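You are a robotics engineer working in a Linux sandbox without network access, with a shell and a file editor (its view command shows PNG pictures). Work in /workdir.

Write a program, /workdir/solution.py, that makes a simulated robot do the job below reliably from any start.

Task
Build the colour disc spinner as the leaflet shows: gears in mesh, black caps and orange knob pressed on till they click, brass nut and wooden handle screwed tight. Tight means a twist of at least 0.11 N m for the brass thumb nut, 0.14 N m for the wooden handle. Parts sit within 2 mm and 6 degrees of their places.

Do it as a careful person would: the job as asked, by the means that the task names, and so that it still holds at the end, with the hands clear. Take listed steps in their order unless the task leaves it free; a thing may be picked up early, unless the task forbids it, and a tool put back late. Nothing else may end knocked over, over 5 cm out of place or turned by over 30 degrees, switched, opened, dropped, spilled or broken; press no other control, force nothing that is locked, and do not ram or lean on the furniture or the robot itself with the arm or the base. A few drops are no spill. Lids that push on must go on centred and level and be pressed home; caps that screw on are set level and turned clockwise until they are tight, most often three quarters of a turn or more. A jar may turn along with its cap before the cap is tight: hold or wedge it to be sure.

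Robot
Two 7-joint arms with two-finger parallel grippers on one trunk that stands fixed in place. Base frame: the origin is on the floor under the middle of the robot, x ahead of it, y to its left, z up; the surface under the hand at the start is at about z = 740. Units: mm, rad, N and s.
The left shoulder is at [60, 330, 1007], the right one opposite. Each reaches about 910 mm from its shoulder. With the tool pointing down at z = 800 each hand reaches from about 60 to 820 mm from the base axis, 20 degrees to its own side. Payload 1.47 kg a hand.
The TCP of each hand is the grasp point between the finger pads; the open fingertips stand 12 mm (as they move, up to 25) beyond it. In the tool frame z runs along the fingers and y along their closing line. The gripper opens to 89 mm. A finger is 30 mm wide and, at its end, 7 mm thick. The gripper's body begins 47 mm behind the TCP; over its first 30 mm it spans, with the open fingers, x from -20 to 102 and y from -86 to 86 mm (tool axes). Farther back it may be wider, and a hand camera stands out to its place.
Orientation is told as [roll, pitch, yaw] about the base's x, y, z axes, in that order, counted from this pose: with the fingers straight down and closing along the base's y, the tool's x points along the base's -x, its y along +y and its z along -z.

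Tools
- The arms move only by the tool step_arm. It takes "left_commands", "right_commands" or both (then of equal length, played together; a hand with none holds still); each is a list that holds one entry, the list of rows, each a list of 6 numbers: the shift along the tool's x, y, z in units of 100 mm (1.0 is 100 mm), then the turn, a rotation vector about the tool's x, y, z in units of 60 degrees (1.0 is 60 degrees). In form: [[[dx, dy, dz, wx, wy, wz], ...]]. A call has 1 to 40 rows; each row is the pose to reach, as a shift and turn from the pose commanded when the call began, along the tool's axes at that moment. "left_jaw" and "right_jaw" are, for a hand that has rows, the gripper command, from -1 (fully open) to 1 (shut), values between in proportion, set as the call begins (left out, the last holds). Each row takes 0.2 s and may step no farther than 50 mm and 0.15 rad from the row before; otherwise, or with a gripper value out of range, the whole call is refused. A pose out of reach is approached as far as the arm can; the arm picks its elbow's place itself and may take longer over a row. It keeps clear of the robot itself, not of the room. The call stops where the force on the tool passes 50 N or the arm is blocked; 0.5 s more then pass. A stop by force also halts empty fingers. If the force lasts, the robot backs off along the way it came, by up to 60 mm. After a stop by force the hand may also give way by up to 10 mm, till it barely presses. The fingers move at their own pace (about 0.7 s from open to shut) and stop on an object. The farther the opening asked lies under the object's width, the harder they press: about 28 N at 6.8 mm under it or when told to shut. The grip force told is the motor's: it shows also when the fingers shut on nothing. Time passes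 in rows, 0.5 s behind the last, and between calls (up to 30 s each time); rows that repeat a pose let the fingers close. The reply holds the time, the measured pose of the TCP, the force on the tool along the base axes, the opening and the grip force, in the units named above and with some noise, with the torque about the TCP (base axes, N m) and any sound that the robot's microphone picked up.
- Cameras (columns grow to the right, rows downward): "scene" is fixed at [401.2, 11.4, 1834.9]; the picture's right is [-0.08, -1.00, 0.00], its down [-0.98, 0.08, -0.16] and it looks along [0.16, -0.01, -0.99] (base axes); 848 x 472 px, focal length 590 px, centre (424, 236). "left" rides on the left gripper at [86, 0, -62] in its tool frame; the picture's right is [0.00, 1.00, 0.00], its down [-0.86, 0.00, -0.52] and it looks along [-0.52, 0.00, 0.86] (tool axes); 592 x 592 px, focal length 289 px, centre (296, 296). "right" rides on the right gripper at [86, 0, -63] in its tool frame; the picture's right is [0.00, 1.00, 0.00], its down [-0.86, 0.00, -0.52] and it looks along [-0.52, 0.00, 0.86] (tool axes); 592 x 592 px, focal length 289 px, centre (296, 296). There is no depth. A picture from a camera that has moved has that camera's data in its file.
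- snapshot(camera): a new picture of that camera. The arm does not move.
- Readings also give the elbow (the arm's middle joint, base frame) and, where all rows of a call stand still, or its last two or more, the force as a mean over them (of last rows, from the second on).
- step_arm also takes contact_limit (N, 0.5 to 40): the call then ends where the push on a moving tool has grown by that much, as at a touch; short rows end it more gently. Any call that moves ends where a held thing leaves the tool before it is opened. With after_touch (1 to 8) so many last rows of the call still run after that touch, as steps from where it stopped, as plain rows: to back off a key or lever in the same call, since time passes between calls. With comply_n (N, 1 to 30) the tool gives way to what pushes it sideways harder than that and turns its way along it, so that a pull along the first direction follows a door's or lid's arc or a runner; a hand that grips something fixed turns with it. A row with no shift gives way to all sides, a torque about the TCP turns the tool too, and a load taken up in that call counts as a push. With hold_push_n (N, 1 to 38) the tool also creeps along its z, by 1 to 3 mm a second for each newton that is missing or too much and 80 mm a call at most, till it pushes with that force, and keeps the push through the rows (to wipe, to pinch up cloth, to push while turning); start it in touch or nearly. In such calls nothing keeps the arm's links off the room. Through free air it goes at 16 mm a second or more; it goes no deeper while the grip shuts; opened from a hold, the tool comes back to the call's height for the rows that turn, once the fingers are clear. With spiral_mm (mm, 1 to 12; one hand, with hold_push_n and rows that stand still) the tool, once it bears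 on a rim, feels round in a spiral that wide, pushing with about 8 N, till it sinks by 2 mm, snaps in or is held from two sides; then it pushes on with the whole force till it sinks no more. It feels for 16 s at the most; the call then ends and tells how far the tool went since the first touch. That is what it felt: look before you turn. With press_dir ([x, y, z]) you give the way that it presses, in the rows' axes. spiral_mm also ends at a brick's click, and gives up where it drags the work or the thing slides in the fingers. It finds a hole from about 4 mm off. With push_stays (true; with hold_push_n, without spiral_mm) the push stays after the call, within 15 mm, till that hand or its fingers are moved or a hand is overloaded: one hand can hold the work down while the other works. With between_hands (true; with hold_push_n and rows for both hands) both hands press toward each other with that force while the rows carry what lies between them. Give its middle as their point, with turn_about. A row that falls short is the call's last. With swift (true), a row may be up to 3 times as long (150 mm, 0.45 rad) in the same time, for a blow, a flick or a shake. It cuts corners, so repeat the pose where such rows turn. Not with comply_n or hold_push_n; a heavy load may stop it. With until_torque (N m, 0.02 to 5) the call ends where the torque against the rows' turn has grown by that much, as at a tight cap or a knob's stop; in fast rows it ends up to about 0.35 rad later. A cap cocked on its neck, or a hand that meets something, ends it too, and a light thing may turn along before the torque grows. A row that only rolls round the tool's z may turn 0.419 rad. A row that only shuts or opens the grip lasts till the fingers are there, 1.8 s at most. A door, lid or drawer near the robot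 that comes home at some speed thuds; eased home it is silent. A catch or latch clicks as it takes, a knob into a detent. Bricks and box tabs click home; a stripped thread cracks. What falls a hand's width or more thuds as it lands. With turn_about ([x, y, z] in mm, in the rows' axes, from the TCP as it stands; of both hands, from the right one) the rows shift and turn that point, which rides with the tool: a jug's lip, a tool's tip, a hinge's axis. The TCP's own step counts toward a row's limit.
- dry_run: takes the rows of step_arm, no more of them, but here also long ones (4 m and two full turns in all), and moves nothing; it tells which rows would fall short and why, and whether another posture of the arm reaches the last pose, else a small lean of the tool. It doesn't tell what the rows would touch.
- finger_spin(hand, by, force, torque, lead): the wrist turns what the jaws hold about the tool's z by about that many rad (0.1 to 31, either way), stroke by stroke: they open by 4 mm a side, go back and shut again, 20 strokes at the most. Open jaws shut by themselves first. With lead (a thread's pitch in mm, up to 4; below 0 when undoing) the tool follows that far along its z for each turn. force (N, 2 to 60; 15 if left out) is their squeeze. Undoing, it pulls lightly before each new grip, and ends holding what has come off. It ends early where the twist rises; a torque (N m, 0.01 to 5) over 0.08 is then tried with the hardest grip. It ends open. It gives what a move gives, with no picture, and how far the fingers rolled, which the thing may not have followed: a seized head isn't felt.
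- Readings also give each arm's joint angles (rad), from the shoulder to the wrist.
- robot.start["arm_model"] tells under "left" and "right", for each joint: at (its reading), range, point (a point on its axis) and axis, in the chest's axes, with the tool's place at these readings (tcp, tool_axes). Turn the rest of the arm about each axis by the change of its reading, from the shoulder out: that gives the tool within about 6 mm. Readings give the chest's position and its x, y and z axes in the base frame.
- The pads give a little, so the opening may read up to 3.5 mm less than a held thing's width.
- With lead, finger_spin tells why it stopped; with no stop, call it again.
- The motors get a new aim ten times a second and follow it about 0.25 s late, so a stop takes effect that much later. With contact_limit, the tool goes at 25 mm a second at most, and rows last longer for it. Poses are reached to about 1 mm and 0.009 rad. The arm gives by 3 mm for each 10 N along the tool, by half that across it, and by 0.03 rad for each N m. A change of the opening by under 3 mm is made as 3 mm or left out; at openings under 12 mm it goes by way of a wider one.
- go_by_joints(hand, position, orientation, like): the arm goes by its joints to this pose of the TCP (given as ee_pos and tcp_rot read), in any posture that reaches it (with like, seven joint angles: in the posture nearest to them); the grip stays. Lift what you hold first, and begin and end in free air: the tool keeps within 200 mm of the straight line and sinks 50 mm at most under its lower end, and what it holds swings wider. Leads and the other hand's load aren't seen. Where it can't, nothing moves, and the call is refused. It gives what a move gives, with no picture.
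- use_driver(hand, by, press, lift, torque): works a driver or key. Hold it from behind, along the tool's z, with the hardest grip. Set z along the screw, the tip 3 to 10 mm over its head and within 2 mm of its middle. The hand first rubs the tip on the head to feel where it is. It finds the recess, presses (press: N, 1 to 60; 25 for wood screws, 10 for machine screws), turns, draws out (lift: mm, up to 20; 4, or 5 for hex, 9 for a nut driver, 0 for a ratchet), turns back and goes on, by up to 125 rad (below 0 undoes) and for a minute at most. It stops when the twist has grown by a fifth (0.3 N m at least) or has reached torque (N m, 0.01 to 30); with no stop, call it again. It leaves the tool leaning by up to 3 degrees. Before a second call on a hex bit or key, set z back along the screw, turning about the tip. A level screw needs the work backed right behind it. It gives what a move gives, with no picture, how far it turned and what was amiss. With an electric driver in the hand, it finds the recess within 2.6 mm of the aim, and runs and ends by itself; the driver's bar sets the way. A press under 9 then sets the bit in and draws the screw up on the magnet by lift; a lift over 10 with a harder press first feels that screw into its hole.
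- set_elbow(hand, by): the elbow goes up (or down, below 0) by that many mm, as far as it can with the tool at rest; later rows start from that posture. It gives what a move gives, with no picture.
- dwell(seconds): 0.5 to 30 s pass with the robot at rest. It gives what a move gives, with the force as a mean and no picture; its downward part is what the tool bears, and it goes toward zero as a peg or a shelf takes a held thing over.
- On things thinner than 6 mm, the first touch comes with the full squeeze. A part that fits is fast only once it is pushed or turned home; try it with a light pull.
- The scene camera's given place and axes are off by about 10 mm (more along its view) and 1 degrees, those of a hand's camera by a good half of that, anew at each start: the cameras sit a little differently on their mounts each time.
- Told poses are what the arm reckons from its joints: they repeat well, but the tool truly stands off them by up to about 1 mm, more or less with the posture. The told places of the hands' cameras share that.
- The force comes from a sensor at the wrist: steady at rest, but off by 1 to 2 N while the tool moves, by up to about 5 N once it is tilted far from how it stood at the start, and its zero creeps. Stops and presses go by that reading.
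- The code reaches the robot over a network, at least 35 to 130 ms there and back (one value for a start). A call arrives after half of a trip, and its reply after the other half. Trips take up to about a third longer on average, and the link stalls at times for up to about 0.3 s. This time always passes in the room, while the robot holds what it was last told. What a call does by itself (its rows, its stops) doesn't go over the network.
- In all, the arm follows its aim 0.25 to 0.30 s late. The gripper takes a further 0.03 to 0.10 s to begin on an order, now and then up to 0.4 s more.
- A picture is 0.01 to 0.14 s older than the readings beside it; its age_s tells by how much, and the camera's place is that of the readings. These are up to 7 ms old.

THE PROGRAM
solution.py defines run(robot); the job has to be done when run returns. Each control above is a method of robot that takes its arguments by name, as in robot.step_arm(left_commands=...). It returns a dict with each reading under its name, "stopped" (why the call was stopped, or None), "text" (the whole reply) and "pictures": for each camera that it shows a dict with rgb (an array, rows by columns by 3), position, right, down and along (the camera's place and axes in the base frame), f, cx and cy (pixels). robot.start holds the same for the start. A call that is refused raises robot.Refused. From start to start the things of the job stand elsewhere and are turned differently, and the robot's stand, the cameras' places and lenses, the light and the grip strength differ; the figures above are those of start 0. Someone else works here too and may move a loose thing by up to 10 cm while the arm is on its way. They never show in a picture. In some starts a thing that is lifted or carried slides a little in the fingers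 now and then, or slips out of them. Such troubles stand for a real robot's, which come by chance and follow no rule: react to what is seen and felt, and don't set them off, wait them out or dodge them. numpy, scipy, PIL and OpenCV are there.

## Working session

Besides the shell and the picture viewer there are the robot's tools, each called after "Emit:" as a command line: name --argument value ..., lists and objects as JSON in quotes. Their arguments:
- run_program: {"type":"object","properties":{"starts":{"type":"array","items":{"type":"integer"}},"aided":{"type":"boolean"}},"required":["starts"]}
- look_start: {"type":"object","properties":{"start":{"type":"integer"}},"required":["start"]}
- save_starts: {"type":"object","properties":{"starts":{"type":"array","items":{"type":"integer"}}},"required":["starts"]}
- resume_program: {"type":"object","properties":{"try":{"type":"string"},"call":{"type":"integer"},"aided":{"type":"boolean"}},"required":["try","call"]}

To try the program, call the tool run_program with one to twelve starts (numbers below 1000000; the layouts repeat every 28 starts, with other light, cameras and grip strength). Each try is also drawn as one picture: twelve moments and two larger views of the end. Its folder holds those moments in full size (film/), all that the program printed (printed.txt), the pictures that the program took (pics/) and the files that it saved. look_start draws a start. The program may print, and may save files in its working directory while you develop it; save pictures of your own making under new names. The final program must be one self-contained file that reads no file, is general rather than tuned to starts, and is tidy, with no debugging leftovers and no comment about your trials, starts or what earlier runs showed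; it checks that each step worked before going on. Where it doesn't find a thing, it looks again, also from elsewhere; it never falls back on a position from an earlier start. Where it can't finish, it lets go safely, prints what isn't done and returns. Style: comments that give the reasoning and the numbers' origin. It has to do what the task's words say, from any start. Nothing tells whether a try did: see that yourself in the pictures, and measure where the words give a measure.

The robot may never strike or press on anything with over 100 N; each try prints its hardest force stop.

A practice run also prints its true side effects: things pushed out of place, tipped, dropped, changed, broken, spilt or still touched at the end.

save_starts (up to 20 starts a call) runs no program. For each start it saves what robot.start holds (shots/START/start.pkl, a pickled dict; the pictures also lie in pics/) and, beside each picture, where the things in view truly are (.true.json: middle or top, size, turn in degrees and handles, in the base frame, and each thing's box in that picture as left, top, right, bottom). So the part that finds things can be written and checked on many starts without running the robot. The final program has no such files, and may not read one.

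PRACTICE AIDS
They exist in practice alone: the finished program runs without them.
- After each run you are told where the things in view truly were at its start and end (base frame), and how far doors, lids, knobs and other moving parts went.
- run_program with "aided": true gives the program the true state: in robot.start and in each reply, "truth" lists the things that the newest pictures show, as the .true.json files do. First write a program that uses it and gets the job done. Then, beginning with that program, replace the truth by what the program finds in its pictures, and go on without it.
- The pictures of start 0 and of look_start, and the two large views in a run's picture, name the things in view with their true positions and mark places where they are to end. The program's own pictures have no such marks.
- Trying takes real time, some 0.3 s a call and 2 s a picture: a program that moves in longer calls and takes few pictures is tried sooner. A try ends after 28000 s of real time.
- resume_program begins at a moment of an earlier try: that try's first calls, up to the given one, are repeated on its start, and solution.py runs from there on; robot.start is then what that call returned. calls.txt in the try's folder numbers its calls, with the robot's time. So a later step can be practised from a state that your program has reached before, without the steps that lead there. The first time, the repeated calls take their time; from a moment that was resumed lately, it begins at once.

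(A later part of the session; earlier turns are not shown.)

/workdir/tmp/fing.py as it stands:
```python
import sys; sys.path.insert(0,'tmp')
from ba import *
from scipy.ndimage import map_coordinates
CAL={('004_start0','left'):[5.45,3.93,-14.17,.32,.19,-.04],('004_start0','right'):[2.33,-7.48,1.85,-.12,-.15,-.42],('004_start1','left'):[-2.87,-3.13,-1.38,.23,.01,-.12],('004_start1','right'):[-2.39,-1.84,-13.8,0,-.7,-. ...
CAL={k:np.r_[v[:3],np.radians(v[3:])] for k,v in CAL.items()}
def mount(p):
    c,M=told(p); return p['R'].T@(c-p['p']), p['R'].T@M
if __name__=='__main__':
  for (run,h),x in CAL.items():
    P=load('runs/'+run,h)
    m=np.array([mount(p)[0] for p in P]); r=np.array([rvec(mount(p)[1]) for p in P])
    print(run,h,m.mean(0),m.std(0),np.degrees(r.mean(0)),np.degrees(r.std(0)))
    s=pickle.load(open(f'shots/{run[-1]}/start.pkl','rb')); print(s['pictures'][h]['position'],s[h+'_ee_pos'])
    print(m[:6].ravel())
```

Emit:
run_program --starts '[0,1,2,3,4,5,6,7,8,9,10,11]' --aided true

```text
start 0: the program ran to its end; ended at 36 s after 25 calls; force stops 0; side effects: none; picture: runs/006_start0/film.png
truly, at the start (base frame, mm): spinner base middle [651.0, -46.0, 793.0], turned 40.0 degrees; short white spacer middle [597.0, 342.0, 761.0], turned -60.0 degrees; short white spacer middle [568.0, 200.0, 745.0], turned 140.0 degrees; tall grey spacer middle [520.0, 277.0, 750.0], turned 112.0 degrees; yellow double gear middle [758.0, 203.0, 771.0], turned -66.0 degrees; green pinion middle [649.0, 213.0, 787.0], turned 38.0 degrees; red crank gear middle [705.0, 328.0, 767.0], turned -5.0 degrees; rainbow disc middle [720.0, -298.0, 763.0], turned -90.0 degrees; black axle cap middle [529.0, -362.0, 749.0], turned -76.0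 degrees; black axle cap middle [556.0, -410.0, 749.0], turned -89.0 degrees; orange crank knob middle [734.0, -466.0, 748.0], turned 103.0 degrees; brass thumb nut middle [646.0, -437.0, 763.0], turned 16.0 degrees; wooden handle middle [751.0, -392.0, 769.0], turned 60.0 degrees; gear parts board middle [695.0, 270.0, 748.0], turned -93.0 degrees; disc parts board middle [680.0, -338.0, 748.0], turned -90.0 degrees
truly, at the end (base frame, mm): spinner base middle [651.0, -46.0, 793.0], turned 40.0 degrees; short white spacer middle [597.0, 342.0, 761.0], turned -60.0 degrees; short white spacer middle [568.0, 200.0, 745.0], turned 140.0 degrees; tall grey spacer middle [520.0, 277.0, 750.0], turned 112.0 degrees; yellow double gear middle [758.0, 203.0, 771.0], turned -66.0 degrees; green pinion middle [649.0, 213.0, 787.0], turned 38.0 degrees; red crank gear middle [705.0, 328.0, 767.0], turned -5.0 degrees; rainbow disc middle [720.0, -298.0, 763.0], turned -90.0 degrees; black axle cap middle [529.0, -362.0, 749.0], turned -76.0 degrees; black axle cap middle [556.0, -410.0, 749.0], turned -89.0 degrees; orange crank knob middle [734.0, -466.0, 748.0], turned 103.0 degrees; brass thumb nut middle [646.0, -437.0, 763.0], turned 16.0 degrees; wooden handle middle [751.0, -392.0, 769.0], turned 60.0 degrees; blue cloth middle [661.0, -558.0, 766.0], its own corners [[783.0, -555.0, 745.0], [676.0, -595.0, 745.0], [540.0, -585.0, 764.0], [673.0, -565.0, 792.0]], 20% lying open; disc parts board middle [680.0, -338.0, 748.0], turned -90.0 degrees; orange t-shirt middle [695.0, 505.0, 746.0], its own corners (two of the hem, then the upper outer ends) [[861.0, 629.0, 742.0], [528.0, 629.0, 742.0], [626.0, 526.0, 745.0], [763.0, 522.0, 745.0]], the middle of its top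 edge [695.0, 605.0, 746.0], 49% lying open
63.14644742012024

start 1: the program ran to its end; ended at 38 s after 25 calls; force stops 0; side effects: none; picture: runs/006_start1/film.png
truly, at the start (base frame, mm): spinner base middle [570.0, 54.0, 793.0], turned -152.0 degrees; short white spacer middle [589.0, 449.0, 761.0], turned 9.0 degrees; short white spacer middle [585.0, 409.0, 761.0], turned 36.0 degrees; tall grey spacer middle [538.0, 328.0, 766.0], turned 180.0 degrees; yellow double gear middle [712.0, 250.0, 771.0], turned 65.0 degrees; green pinion middle [558.0, 248.0, 787.0], turned 149.0 degrees; red crank gear middle [718.0, 409.0, 767.0], turned 30.0 degrees; rainbow disc middle [689.0, -172.0, 763.0], turned 88.0 degrees; black axle cap middle [712.0, -290.0, 763.0], turned -45.0 degrees; black axle cap middle [620.0, -307.0, 763.0], turned -79.0 degrees; orange crank knob middle [598.0, -342.0, 764.0], turned -32.0 degrees; brass thumb nut middle [687.0, -334.0, 763.0], turned 104.0 degrees; wooden handle middle [559.0, -262.0, 769.0], turned -154.0 degrees; disc parts board middle [620.0, -249.0, 748.0], turned -89.0 degrees; gear parts board middle [630.0, 338.0, 748.0], turned -90.0 degrees
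truly, at the end (base frame, mm): spinner base middle [570.0, 54.0, 793.0], turned -152.0 degrees; short white spacer middle [589.0, 449.0, 761.0], turned 9.0 degrees; short white spacer middle [585.0, 409.0, 761.0], turned 36.0 degrees; tall grey spacer middle [538.0, 328.0, 766.0], turned 180.0 degrees; yellow double gear middle [712.0, 250.0, 771.0], turned 65.0 degrees; green pinion middle [558.0, 248.0, 787.0], turned 149.0 degrees; red crank gear middle [718.0, 409.0, 767.0], turned 30.0 degrees; rainbow disc middle [689.0, -172.0, 763.0], turned 88.0 degrees; black axle cap middle [712.0, -290.0, 763.0], turned -45.0 degrees; black axle cap middle [620.0, -307.0, 763.0], turned -79.0 degrees; orange crank knob middle [598.0, -342.0, 764.0], turned -32.0 degrees; brass thumb nut middle [687.0, -334.0, 763.0], turned 104.0 degrees; wooden handle middle [559.0, -262.0, 769.0], turned -154.0 degrees; blue cloth middle [611.0, -459.0, 766.0], its own corners [[733.0, -455.0, 745.0], [625.0, -495.0, 745.0], [490.0, -485.0, 764.0], [623.0, -465.0, 792.0]], 20% lying open; grey tray middle [635.0, -485.0, 752.0], turned 180.0 degrees; gear parts board middle [630.0, 338.0, 748.0], turned -90.0 degrees
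56.35285544395447

start 2: the program ran to its end; ended at 35 s after 25 calls; force stops 0; side effects: none; picture: runs/006_start2/film.png
truly, at the start (base frame, mm): spinner base middle [670.0, -46.0, 793.0], turned 110.0 degrees; short white spacer middle [543.0, 325.0, 745.0], turned 55.0 degrees; short white spacer middle [573.0, 285.0, 761.0], turned 33.0 degrees; tall grey spacer middle [696.0, 185.0, 766.0], turned -117.0 degrees; yellow double gear middle [766.0, 184.0, 771.0], turned 3.0 degrees; green pinion middle [608.0, 155.0, 787.0], turned 45.0 degrees; red crank gear middle [686.0, 344.0, 767.0], turned -93.0 degrees; rainbow disc middle [720.0, -298.0, 763.0], turned -90.0 degrees; black axle cap middle [585.0, -230.0, 763.0], turned -172.0 degrees; black axle cap middle [684.0, -377.0, 763.0], turned -176.0 degrees; orange crank knob middle [777.0, -468.0, 748.0], turned -103.0 degrees; brass thumb nut middle [715.0, -446.0, 763.0], turned -19.0 degrees; wooden handle middle [666.0, -446.0, 769.0], turned 59.0 degrees; disc parts board middle [680.0, -338.0, 748.0], turned -90.0 degrees; blue cloth middle [661.0, -558.0, 766.0], its own corners [[783.0, -555.0, 745.0], [676.0, -595.0, 745.0], [540.0, -585.0, 764.0], [673.0, -565.0, 792.0]], 20% lying open; gear parts board middle [680.0, 238.0, 748.0], turned -90.0 degrees
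truly, at the end (base frame, mm): spinner base middle [670.0, -46.0, 793.0], turned 110.0 degrees; short white spacer middle [543.0, 325.0, 745.0], turned 55.0 degrees; short white spacer middle [573.0, 285.0, 761.0], turned 33.0 degrees; tall grey spacer middle [696.0, 185.0, 766.0], turned -117.0 degrees; yellow double gear middle [766.0, 184.0, 771.0], turned 3.0 degrees; green pinion middle [608.0, 155.0, 787.0], turned 45.0 degrees; red crank gear middle [686.0, 344.0, 767.0], turned -93.0 degrees; rainbow disc middle [720.0, -298.0, 763.0], turned -90.0 degrees; black axle cap middle [585.0, -230.0, 763.0], turned -172.0 degrees; black axle cap middle [684.0, -377.0, 763.0], turned -176.0 degrees; orange crank knob middle [777.0, -468.0, 748.0], turned -103.0 degrees; brass thumb nut middle [715.0, -446.0, 763.0], turned -19.0 degrees; wooden handle middle [666.0, -446.0, 769.0], turned 59.0 degrees; blue cloth middle [661.0, -558.0, 766.0], its own corners [[783.0, -555.0, 745.0], [676.0, -595.0, 745.0], [540.0, -585.0, 764.0], [673.0, -565.0, 792.0]], 20% lying open; disc parts board middle [680.0, -338.0, 748.0], turned -90.0 degrees; orange t-shirt middle [695.0, 505.0, 746.0], its own corners (two of the hem, then the upper outer ends) [[861.0, 629.0, 742.0], [528.0, 629.0, 742.0], [626.0, 526.0, 745.0], [763.0, 522.0, 745.0]], the middle of its top edge [695.0, 605.0, 746.0], 49% lying open
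55.17385125160217

start 3: the program ran to its end; ended at 39 s after 25 calls; force stops 0; side effects: none; picture: runs/006_start3/film.png
truly, at the start (base frame, mm): spinner base middle [597.0, 92.0, 793.0], turned -24.0 degrees; short white spacer middle [576.0, 264.0, 761.0], turned 50.0 degrees; short white spacer middle [528.0, 418.0, 761.0], turned 64.0 degrees; tall grey spacer middle [615.0, 452.0, 766.0], turned -45.0 degrees; yellow double gear middle [665.0, 293.0, 771.0], turned -91.0 degrees; green pinion middle [515.0, 267.0, 787.0], turned -111.0 degrees; red crank gear middle [722.0, 433.0, 767.0], turned 143.0 degrees; rainbow disc middle [660.0, -188.0, 763.0], turned -83.0 degrees; black axle cap middle [511.0, -175.0, 763.0], turned 86.0 degrees; black axle cap middle [739.0, -266.0, 763.0], turned 111.0 degrees; orange crank knob middle [646.0, -342.0, 764.0], turned -125.0 degrees; brass thumb nut middle [582.0, -337.0, 763.0], turned -101.0 degrees; wooden handle middle [543.0, -83.0, 753.0], turned -87.0 degrees; disc parts board middle [626.0, -233.0, 748.0], turned -83.0 degrees; gear parts board middle [615.0, 354.0, 748.0], turned -91.0 degrees
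truly, at the end (base frame, mm): spinner base middle [597.0, 92.0, 793.0], turned -24.0 degrees; short white spacer middle [576.0, 264.0, 761.0], turned 50.0 degrees; short white spacer middle [528.0, 418.0, 761.0], turned 64.0 degrees; tall grey spacer middle [615.0, 452.0, 766.0], turned -45.0 degrees; yellow double gear middle [665.0, 293.0, 771.0], turned -91.0 degrees; green pinion middle [515.0, 267.0, 787.0], turned -111.0 degrees; red crank gear middle [722.0, 433.0, 767.0], turned 143.0 degrees; rainbow disc middle [660.0, -188.0, 763.0], turned -83.0 degrees; black axle cap middle [511.0, -175.0, 763.0], turned 86.0 degrees; black axle cap middle [739.0, -266.0, 763.0], turned 111.0 degrees; orange crank knob middle [646.0, -342.0, 764.0], turned -125.0 degrees; brass thumb nut middle [582.0, -337.0, 763.0], turned -101.0 degrees; wooden handle middle [543.0, -83.0, 753.0], turned -87.0 degrees; blue cloth middle [611.0, -458.0, 766.0], its own corners [[733.0, -455.0, 745.0], [625.0, -495.0, 745.0], [490.0, -485.0, 764.0], [623.0, -465.0, 792.0]], 20% lying open; gear parts board middle [615.0, 354.0, 748.0], turned -91.0 degrees; grey tray middle [635.0, -485.0, 752.0], turned -180.0 degrees
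65.52909255027771

start 4: the program ran to its end; ended at 40 s after 25 calls; force stops 0; side effects: none; picture: runs/006_start4/film.png
truly, at the start (base frame, mm): spinner base middle [647.0, 15.0, 793.0], turned 14.0 degrees; short white spacer middle [784.0, 309.0, 750.0], turned 71.0 degrees; short white spacer middle [627.0, 265.0, 761.0], turned -135.0 degrees; tall grey spacer middle [669.0, 180.0, 766.0], turned 45.0 degrees; yellow double gear middle [754.0, 218.0, 771.0], turned 102.0 degrees; green pinion middle [573.0, 455.0, 760.0], turned -175.0 degrees; red crank gear middle [686.0, 389.0, 767.0], turned -96.0 degrees; rainbow disc middle [731.0, -269.0, 763.0], turned -161.0 degrees; black axle cap middle [560.0, -354.0, 747.0], turned -23.0 degrees; black axle cap middle [578.0, -234.0, 763.0], turned -83.0 degrees; orange crank knob middle [621.0, -274.0, 764.0], turned -176.0 degrees; brass thumb nut middle [533.0, -300.0, 747.0], turned -94.0 degrees; wooden handle middle [801.0, -415.0, 753.0], turned -84.0 degrees; gear parts board middle [664.0, 288.0, 748.0], turned -88.0 degrees; disc parts board middle [680.0, -288.0, 748.0], turned -90.0 degrees
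truly, at the end (base frame, mm): spinner base middle [647.0, 15.0, 793.0], turned 14.0 degrees; short white spacer middle [784.0, 309.0, 750.0], turned 71.0 degrees; short white spacer middle [627.0, 265.0, 761.0], turned -135.0 degrees; tall grey spacer middle [669.0, 180.0, 766.0], turned 45.0 degrees; yellow double gear middle [754.0, 218.0, 771.0], turned 102.0 degrees; green pinion middle [573.0, 455.0, 760.0], turned -175.0 degrees; red crank gear middle [686.0, 389.0, 767.0], turned -96.0 degrees; rainbow disc middle [731.0, -269.0, 763.0], turned -161.0 degrees; black axle cap middle [560.0, -354.0, 747.0], turned -23.0 degrees; black axle cap middle [578.0, -234.0, 763.0], turned -83.0 degrees; orange crank knob middle [621.0, -274.0, 764.0], turned -176.0 degrees; brass thumb nut middle [533.0, -300.0, 747.0], turned -94.0 degrees; wooden handle middle [801.0, -415.0, 753.0], turned -84.0 degrees; blue cloth middle [661.0, -508.0, 766.0], its own corners [[783.0, -505.0, 745.0], [676.0, -545.0, 745.0], [540.0, -535.0, 764.0], [673.0, -515.0, 792.0]], 20% lying open; grey tray middle [685.0, -535.0, 752.0], turned -180.0 degrees; gear parts board middle [664.0, 288.0, 748.0], turned -88.0 degrees
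65.07672333717346

start 5: the program ran to its end; ended at 40 s after 25 calls; force stops 0; side effects: none; picture: runs/006_start5/film.png
truly, at the start (base frame, mm): spinner base middle [557.0, -93.0, 793.0], turned -3.0 degrees; short white spacer middle [623.0, 191.0, 761.0], turned -104.0 degrees; short white spacer middle [555.0, 193.0, 761.0], turned -149.0 degrees; tall grey spacer middle [760.0, 106.0, 750.0], turned -89.0 degrees; yellow double gear middle [669.0, 80.0, 769.0], turned 85.0 degrees; green pinion middle [560.0, 289.0, 787.0], turned 79.0 degrees; red crank gear middle [664.0, 283.0, 767.0], turned 76.0 degrees; rainbow disc middle [675.0, -336.0, 763.0], turned -83.0 degrees; black axle cap middle [559.0, -340.0, 763.0], turned 158.0 degrees; black axle cap middle [556.0, -224.0, 747.0], turned -72.0 degrees; orange crank knob middle [667.0, -432.0, 764.0], turned 144.0 degrees; brass thumb nut middle [710.0, -417.0, 763.0], turned -150.0 degrees; wooden handle middle [746.0, -481.0, 769.0], turned 39.0 degrees; gear parts board middle [632.0, 203.0, 748.0], turned -90.0 degrees; disc parts board middle [640.0, -380.0, 748.0], turned -83.0 degrees
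truly, at the end (base frame, mm): spinner base middle [557.0, -93.0, 793.0], turned -3.0 degrees; short white spacer middle [623.0, 191.0, 761.0], turned -104.0 degrees; short white spacer middle [555.0, 193.0, 761.0], turned -149.0 degrees; tall grey spacer middle [760.0, 106.0, 750.0], turned -89.0 degrees; yellow double gear middle [669.0, 80.0, 769.0], turned 85.0 degrees; green pinion middle [560.0, 289.0, 787.0], turned 79.0 degrees; red crank gear middle [664.0, 283.0, 767.0], turned 76.0 degrees; rainbow disc middle [675.0, -336.0, 763.0], turned -83.0 degrees; black axle cap middle [559.0, -340.0, 763.0], turned 158.0 degrees; black axle cap middle [556.0, -224.0, 747.0], turned -72.0 degrees; orange crank knob middle [667.0, -432.0, 764.0], turned 144.0 degrees; brass thumb nut middle [710.0, -417.0, 763.0], turned -150.0 degrees; wooden handle middle [746.0, -481.0, 769.0], turned 39.0 degrees; blue cloth middle [611.0, -608.0, 766.0], its own corners [[733.0, -605.0, 745.0], [626.0, -645.0, 745.0], [490.0, -635.0, 764.0], [623.0, -615.0, 792.0]], 20% lying open; orange t-shirt middle [645.0, 455.0, 746.0], its own corners (two of the hem, then the upper outer ends) [[811.0, 579.0, 742.0], [478.0, 579.0, 742.0], [576.0, 476.0, 745.0], [713.0, 472.0, 745.0]], the middle of its top edge [645.0, 555.0, 746.0], 49% lying open; disc parts board middle [640.0, -380.0, 748.0], turned -83.0 degrees
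57.05117464065552

start 6: the program ran to its end; ended at 38 s after 25 calls; force stops 0; side effects: none; picture: runs/006_start6/film.png
truly, at the start (base frame, mm): spinner base middle [602.0, -141.0, 793.0], turned 13.0 degrees; short white spacer middle [544.0, 281.0, 745.0], turned -18.0 degrees; short white spacer middle [566.0, 204.0, 750.0], turned 119.0 degrees; tall grey spacer middle [644.0, 296.0, 766.0], turned 107.0 degrees; yellow double gear middle [692.0, 96.0, 771.0], turned -62.0 degrees; green pinion middle [503.0, 81.0, 755.0], turned 75.0 degrees; red crank gear middle [743.0, 264.0, 767.0], turned -37.0 degrees; rainbow disc middle [714.0, -349.0, 763.0], turned -89.0 degrees; black axle cap middle [526.0, -313.0, 747.0], turned -114.0 degrees; black axle cap middle [568.0, -399.0, 763.0], turned 142.0 degrees; orange crank knob middle [577.0, -459.0, 764.0], turned 122.0 degrees; brass thumb nut middle [689.0, -484.0, 763.0], turned 97.0 degrees; wooden handle middle [550.0, -501.0, 753.0], turned -154.0 degrees; gear parts board middle [686.0, 193.0, 748.0], turned -90.0 degrees
truly, at the end (base frame, mm): spinner base middle [602.0, -141.0, 793.0], turned 13.0 degrees; short white spacer middle [544.0, 281.0, 745.0], turned -18.0 degrees; short white spacer middle [566.0, 204.0, 750.0], turned 119.0 degrees; tall grey spacer middle [644.0, 296.0, 766.0], turned 107.0 degrees; yellow double gear middle [692.0, 96.0, 771.0], turned -62.0 degrees; green pinion middle [503.0, 81.0, 755.0], turned 75.0 degrees; red crank gear middle [743.0, 264.0, 767.0], turned -37.0 degrees; rainbow disc middle [714.0, -349.0, 763.0], turned -89.0 degrees; black axle cap middle [526.0, -313.0, 747.0], turned -114.0 degrees; black axle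 cap middle [568.0, -399.0, 763.0], turned 142.0 degrees; orange crank knob middle [577.0, -459.0, 764.0], turned 122.0 degrees; brass thumb nut middle [689.0, -484.0, 763.0], turned 97.0 degrees; wooden handle middle [550.0, -501.0, 753.0], turned -154.0 degrees; disc parts board middle [675.0, -390.0, 748.0], turned -89.0 degrees; blue cloth middle [661.0, -611.0, 766.0], its own corners [[783.0, -604.0, 745.0], [677.0, -647.0, 745.0], [541.0, -640.0, 764.0], [674.0, -617.0, 792.0]], 20% lying open; orange t-shirt middle [695.0, 455.0, 746.0], its own corners (two of the hem, then the upper outer ends) [[861.0, 579.0, 742.0], [528.0, 579.0, 742.0], [626.0, 476.0, 745.0], [763.0, 472.0, 745.0]], the middle of its top edge [695.0, 555.0, 746.0], 49% lying open
63.93875741958618

start 7: the program ran to its end; ended at 38 s after 25 calls; force stops 0; side effects: none; picture: runs/006_start7/film.png
truly, at the start (base frame, mm): spinner base middle [618.0, -5.0, 793.0], turned -154.0 degrees; short white spacer middle [655.0, 324.0, 761.0], turned 14.0 degrees; short white spacer middle [822.0, 206.0, 745.0], turned -129.0 degrees; tall grey spacer middle [628.0, 409.0, 766.0], turned 100.0 degrees; yellow double gear middle [697.0, 219.0, 771.0], turned -100.0 degrees; green pinion middle [528.0, 413.0, 755.0], turned 88.0 degrees; red crank gear middle [755.0, 382.0, 767.0], turned 96.0 degrees; rainbow disc middle [764.0, -226.0, 763.0], turned -178.0 degrees; black axle cap middle [695.0, -366.0, 763.0], turned 176.0 degrees; black axle cap middle [596.0, -420.0, 749.0], turned 7.0 degrees; orange crank knob middle [689.0, -425.0, 748.0], turned -86.0 degrees; brass thumb nut middle [592.0, -326.0, 763.0], turned 51.0 degrees; wooden handle middle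 [779.0, -331.0, 769.0], turned -165.0 degrees; disc parts board middle [680.0, -288.0, 748.0], turned -90.0 degrees; gear parts board middle [685.0, 300.0, 748.0], turned -94.0 degrees
truly, at the end (base frame, mm): spinner base middle [618.0, -5.0, 793.0], turned -154.0 degrees; short white spacer middle [655.0, 324.0, 761.0], turned 14.0 degrees; short white spacer middle [822.0, 206.0, 745.0], turned -129.0 degrees; tall grey spacer middle [628.0, 409.0, 766.0], turned 100.0 degrees; yellow double gear middle [697.0, 219.0, 771.0], turned -100.0 degrees; green pinion middle [528.0, 413.0, 755.0], turned 88.0 degrees; red crank gear middle [755.0, 382.0, 767.0], turned 96.0 degrees; rainbow disc middle [764.0, -226.0, 763.0], turned -178.0 degrees; black axle cap middle [695.0, -366.0, 763.0], turned 176.0 degrees; black axle cap middle [596.0, -420.0, 749.0], turned 7.0 degrees; orange crank knob middle [689.0, -425.0, 748.0], turned -86.0 degrees; brass thumb nut middle [592.0, -326.0, 763.0], turned 51.0 degrees; wooden handle middle [779.0, -331.0, 769.0], turned -165.0 degrees; blue cloth middle [661.0, -508.0, 766.0], its own corners [[783.0, -505.0, 745.0], [676.0, -545.0, 745.0], [540.0, -535.0, 764.0], [673.0, -515.0, 792.0]], 20% lying open; grey tray middle [685.0, -535.0, 752.0], turned -180.0 degrees
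64.30140352249146

start 8: the program ran to its end; ended at 40 s after 25 calls; force stops 0; side effects: none; picture: runs/006_start8/film.png
truly, at the start (base frame, mm): spinner base middle [568.0, -42.0, 793.0], turned -87.0 degrees; short white spacer middle [565.0, 323.0, 761.0], turned -90.0 degrees; short white spacer middle [506.0, 272.0, 750.0], turned -86.0 degrees; tall grey spacer middle [770.0, 245.0, 750.0], turned -86.0 degrees; yellow double gear middle [705.0, 151.0, 771.0], turned -118.0 degrees; green pinion middle [459.0, 339.0, 756.0], turned 91.0 degrees; red crank gear middle [653.0, 300.0, 767.0], turned -30.0 degrees; rainbow disc middle [693.0, -292.0, 763.0], turned 3.0 degrees; black axle cap middle [569.0, -423.0, 763.0], turned -135.0 degrees; black axle cap middle [493.0, -330.0, 747.0], turned -170.0 degrees; orange crank knob middle [722.0, -426.0, 764.0], turned 47.0 degrees; brass thumb nut middle [493.0, -269.0, 747.0], turned 71.0 degrees; wooden handle middle [470.0, -453.0, 753.0], turned -130.0 degrees; gear parts board middle [630.0, 238.0, 748.0], turned -90.0 degrees; disc parts board middle [633.0, -340.0, 748.0], turned -95.0 degrees
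truly, at the end (base frame, mm): spinner base middle [568.0, -42.0, 793.0], turned -87.0 degrees; short white spacer middle [565.0, 323.0, 761.0], turned -90.0 degrees; short white spacer middle [506.0, 272.0, 750.0], turned -86.0 degrees; tall grey spacer middle [770.0, 245.0, 750.0], turned -86.0 degrees; yellow double gear middle [705.0, 151.0, 771.0], turned -118.0 degrees; green pinion middle [459.0, 339.0, 756.0], turned 91.0 degrees; red crank gear middle [653.0, 300.0, 767.0], turned -30.0 degrees; rainbow disc middle [693.0, -292.0, 763.0], turned 3.0 degrees; black axle cap middle [569.0, -423.0, 763.0], turned -135.0 degrees; black axle cap middle [493.0, -330.0, 747.0], turned -170.0 degrees; orange crank knob middle [722.0, -426.0, 764.0], turned 47.0 degrees; brass thumb nut middle [493.0, -269.0, 747.0], turned 71.0 degrees; wooden handle middle [470.0, -453.0, 753.0], turned -130.0 degrees; blue cloth middle [611.0, -558.0, 766.0], its own corners [[733.0, -555.0, 745.0], [626.0, -595.0, 745.0], [490.0, -585.0, 764.0], [623.0, -565.0, 792.0]], 20% lying open; orange t-shirt middle [645.0, 505.0, 746.0], its own corners (two of the hem, then the upper outer ends) [[811.0, 629.0, 742.0], [478.0, 629.0, 742.0], [576.0, 526.0, 745.0], [713.0, 522.0, 745.0]], the middle of its top edge [645.0, 605.0, 746.0], 49% lying open; disc parts board middle [633.0, -340.0, 748.0], turned -95.0 degrees
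65.0671751499176

start 9: the program ran to its end; ended at 39 s after 25 calls; force stops 0; side effects: none; picture: runs/006_start9/film.png
truly, at the start (base frame, mm): spinner base middle [578.0, -139.0, 793.0], turned -179.0 degrees; short white spacer middle [609.0, 349.0, 761.0], turned -177.0 degrees; short white spacer middle [614.0, 252.0, 761.0], turned -52.0 degrees; tall grey spacer middle [670.0, 190.0, 766.0], turned 168.0 degrees; yellow double gear middle [774.0, 177.0, 771.0], turned 89.0 degrees; green pinion middle [695.0, 127.0, 787.0], turned 106.0 degrees; red crank gear middle [733.0, 312.0, 767.0], turned 171.0 degrees; rainbow disc middle [734.0, -300.0, 763.0], turned -36.0 degrees; black axle cap middle [661.0, -406.0, 763.0], turned -43.0 degrees; black axle cap middle [621.0, -341.0, 763.0], turned 133.0 degrees; orange crank knob middle [529.0, -466.0, 748.0], turned -179.0 degrees; brass thumb nut middle [658.0, -467.0, 753.0], turned -178.0 degrees; wooden handle middle [596.0, -262.0, 769.0], turned -2.0 degrees; gear parts board middle [680.0, 238.0, 748.0], turned -90.0 degrees; disc parts board middle [680.0, -338.0, 748.0], turned -90.0 degrees
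truly, at the end (base frame, mm): spinner base middle [578.0, -139.0, 793.0], turned -179.0 degrees; short white spacer middle [609.0, 349.0, 761.0], turned -177.0 degrees; short white spacer middle [614.0, 252.0, 761.0], turned -52.0 degrees; tall grey spacer middle [670.0, 190.0, 766.0], turned 168.0 degrees; yellow double gear middle [774.0, 177.0, 771.0], turned 89.0 degrees; green pinion middle [695.0, 127.0, 787.0], turned 106.0 degrees; red crank gear middle [733.0, 312.0, 767.0], turned 171.0 degrees; rainbow disc middle [734.0, -300.0, 763.0], turned -36.0 degrees; black axle cap middle [661.0, -406.0, 763.0], turned -43.0 degrees; black axle cap middle [621.0, -341.0, 763.0], turned 133.0 degrees; orange crank knob middle [529.0, -466.0, 748.0], turned -179.0 degrees; brass thumb nut middle [658.0, -467.0, 753.0], turned -178.0 degrees; wooden handle middle [596.0, -262.0, 769.0], turned -2.0 degrees; blue cloth middle [661.0, -559.0, 766.0], its own corners [[783.0, -555.0, 745.0], [676.0, -595.0, 745.0], [540.0, -586.0, 764.0], [673.0, -565.0, 792.0]], 20% lying open; disc parts board middle [680.0, -338.0, 748.0], turned -90.0 degrees
65.38258337974548

start 10: the program ran to its end; ended at 39 s after 26 calls; force stops 0; side effects: none; picture: runs/006_start10/film.png
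truly, at the start (base frame, mm): spinner base middle [638.0, 96.0, 793.0], turned 168.0 degrees; short white spacer middle [586.0, 541.0, 745.0], turned -30.0 degrees; short white spacer middle [613.0, 379.0, 761.0], turned -94.0 degrees; tall grey spacer middle [646.0, 539.0, 750.0], turned -39.0 degrees; yellow double gear middle [758.0, 301.0, 771.0], turned 16.0 degrees; green pinion middle [614.0, 451.0, 787.0], turned -173.0 degrees; red crank gear middle [588.0, 300.0, 767.0], turned -180.0 degrees; rainbow disc middle [717.0, -132.0, 763.0], turned -94.0 degrees; black axle cap middle [589.0, -67.0, 763.0], turned 97.0 degrees; black axle cap middle [577.0, -132.0, 763.0], turned -124.0 degrees; orange crank knob middle [639.0, -293.0, 756.0], turned 177.0 degrees; brass thumb nut middle [758.0, -268.0, 763.0], turned -44.0 degrees; wooden handle middle [624.0, -149.0, 769.0], turned -157.0 degrees
truly, at the end (base frame, mm): spinner base middle [638.0, 96.0, 793.0], turned 168.0 degrees; short white spacer middle [586.0, 541.0, 745.0], turned -30.0 degrees; short white spacer middle [613.0, 379.0, 761.0], turned -94.0 degrees; tall grey spacer middle [646.0, 539.0, 750.0], turned -39.0 degrees; yellow double gear middle [758.0, 301.0, 771.0], turned 16.0 degrees; green pinion middle [614.0, 451.0, 787.0], turned -173.0 degrees; red crank gear middle [588.0, 300.0, 767.0], turned -180.0 degrees; rainbow disc middle [717.0, -132.0, 763.0], turned -94.0 degrees; black axle cap middle [589.0, -67.0, 763.0], turned 97.0 degrees; black axle cap middle [577.0, -132.0, 763.0], turned -124.0 degrees; orange crank knob middle [639.0, -293.0, 756.0], turned 177.0 degrees; brass thumb nut middle [758.0, -268.0, 763.0], turned -44.0 degrees; wooden handle middle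 [624.0, -149.0, 769.0], turned -157.0 degrees; blue cloth middle [661.0, -409.0, 766.0], its own corners [[783.0, -405.0, 745.0], [675.0, -445.0, 745.0], [540.0, -435.0, 764.0], [673.0, -415.0, 792.0]], 20% lying open; gear parts board middle [678.0, 382.0, 748.0], turned -93.0 degrees; grey tray middle [685.0, -435.0, 752.0], turned 180.0 degrees
66.25333261489868

start 11: the program ran to its end; ended at 39 s after 26 calls; force stops 0; side effects: none; picture: runs/006_start11/film.png
truly, at the start (base frame, mm): spinner base middle [650.0, 42.0, 793.0], turned -168.0 degrees; short white spacer middle [651.0, 313.0, 761.0], turned -87.0 degrees; short white spacer middle [549.0, 190.0, 745.0], turned 10.0 degrees; tall grey spacer middle [707.0, 358.0, 766.0], turned 160.0 degrees; yellow double gear middle [713.0, 216.0, 771.0], turned 17.0 degrees; green pinion middle [531.0, 402.0, 756.0], turned -98.0 degrees; red crank gear middle [786.0, 333.0, 767.0], turned 160.0 degrees; rainbow disc middle [615.0, -166.0, 762.0], turned -59.0 degrees; black axle cap middle [723.0, -417.0, 747.0], turned 83.0 degrees; black axle cap middle [836.0, -243.0, 749.0], turned -172.0 degrees; orange crank knob middle [728.0, -340.0, 764.0], turned -18.0 degrees; brass thumb nut middle [619.0, -314.0, 763.0], turned 116.0 degrees; wooden handle middle [493.0, -378.0, 753.0], turned 48.0 degrees; disc parts board middle [678.0, -277.0, 748.0], turned -83.0 degrees
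truly, at the end (base frame, mm): spinner base middle [650.0, 42.0, 793.0], turned -168.0 degrees; short white spacer middle [651.0, 313.0, 761.0], turned -87.0 degrees; short white spacer middle [549.0, 190.0, 745.0], turned 10.0 degrees; tall grey spacer middle [707.0, 358.0, 766.0], turned 160.0 degrees; yellow double gear middle [713.0, 216.0, 771.0], turned 17.0 degrees; green pinion middle [531.0, 402.0, 756.0], turned -98.0 degrees; red crank gear middle [786.0, 333.0, 767.0], turned 160.0 degrees; rainbow disc middle [615.0, -166.0, 762.0], turned -59.0 degrees; black axle cap middle [723.0, -417.0, 747.0], turned 83.0 degrees; black axle cap middle [836.0, -243.0, 749.0], turned -172.0 degrees; orange crank knob middle [728.0, -340.0, 764.0], turned -18.0 degrees; brass thumb nut middle [619.0, -314.0, 763.0], turned 116.0 degrees; wooden handle middle [493.0, -378.0, 753.0], turned 48.0 degrees; blue cloth middle [661.0, -509.0, 766.0], its own corners [[783.0, -505.0, 745.0], [675.0, -545.0, 745.0], [540.0, -535.0, 764.0], [673.0, -515.0, 792.0]], 20% lying open; grey tray middle [685.0, -535.0, 752.0], turned 180.0 degrees
57.35745644569397
```

```bash
cd /workdir; df -h . | tail -1; tail -n 3 runs/006_*/printed.txt | grep -v '^$' | paste - -
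```

```text
/dev/vda        252G  2.1G   80G   3% /
==> runs/006_start0/printed.txt <==	63.14644742012024
==> runs/006_start1/printed.txt <==	56.35285544395447
==> runs/006_start10/printed.txt <==	66.25333261489868
==> runs/006_start11/printed.txt <==	57.35745644569397
==> runs/006_start2/printed.txt <==	55.17385125160217
==> runs/006_start3/printed.txt <==	65.52909255027771
==> runs/006_start4/printed.txt <==	65.07672333717346
==> runs/006_start5/printed.txt <==	57.05117464065552
==> runs/006_start6/printed.txt <==	63.93875741958618
==> runs/006_start7/printed.txt <==	64.30140352249146
==> runs/006_start8/printed.txt <==	65.0671751499176
==> runs/006_start9/printed.txt <==	65.38258337974548
```

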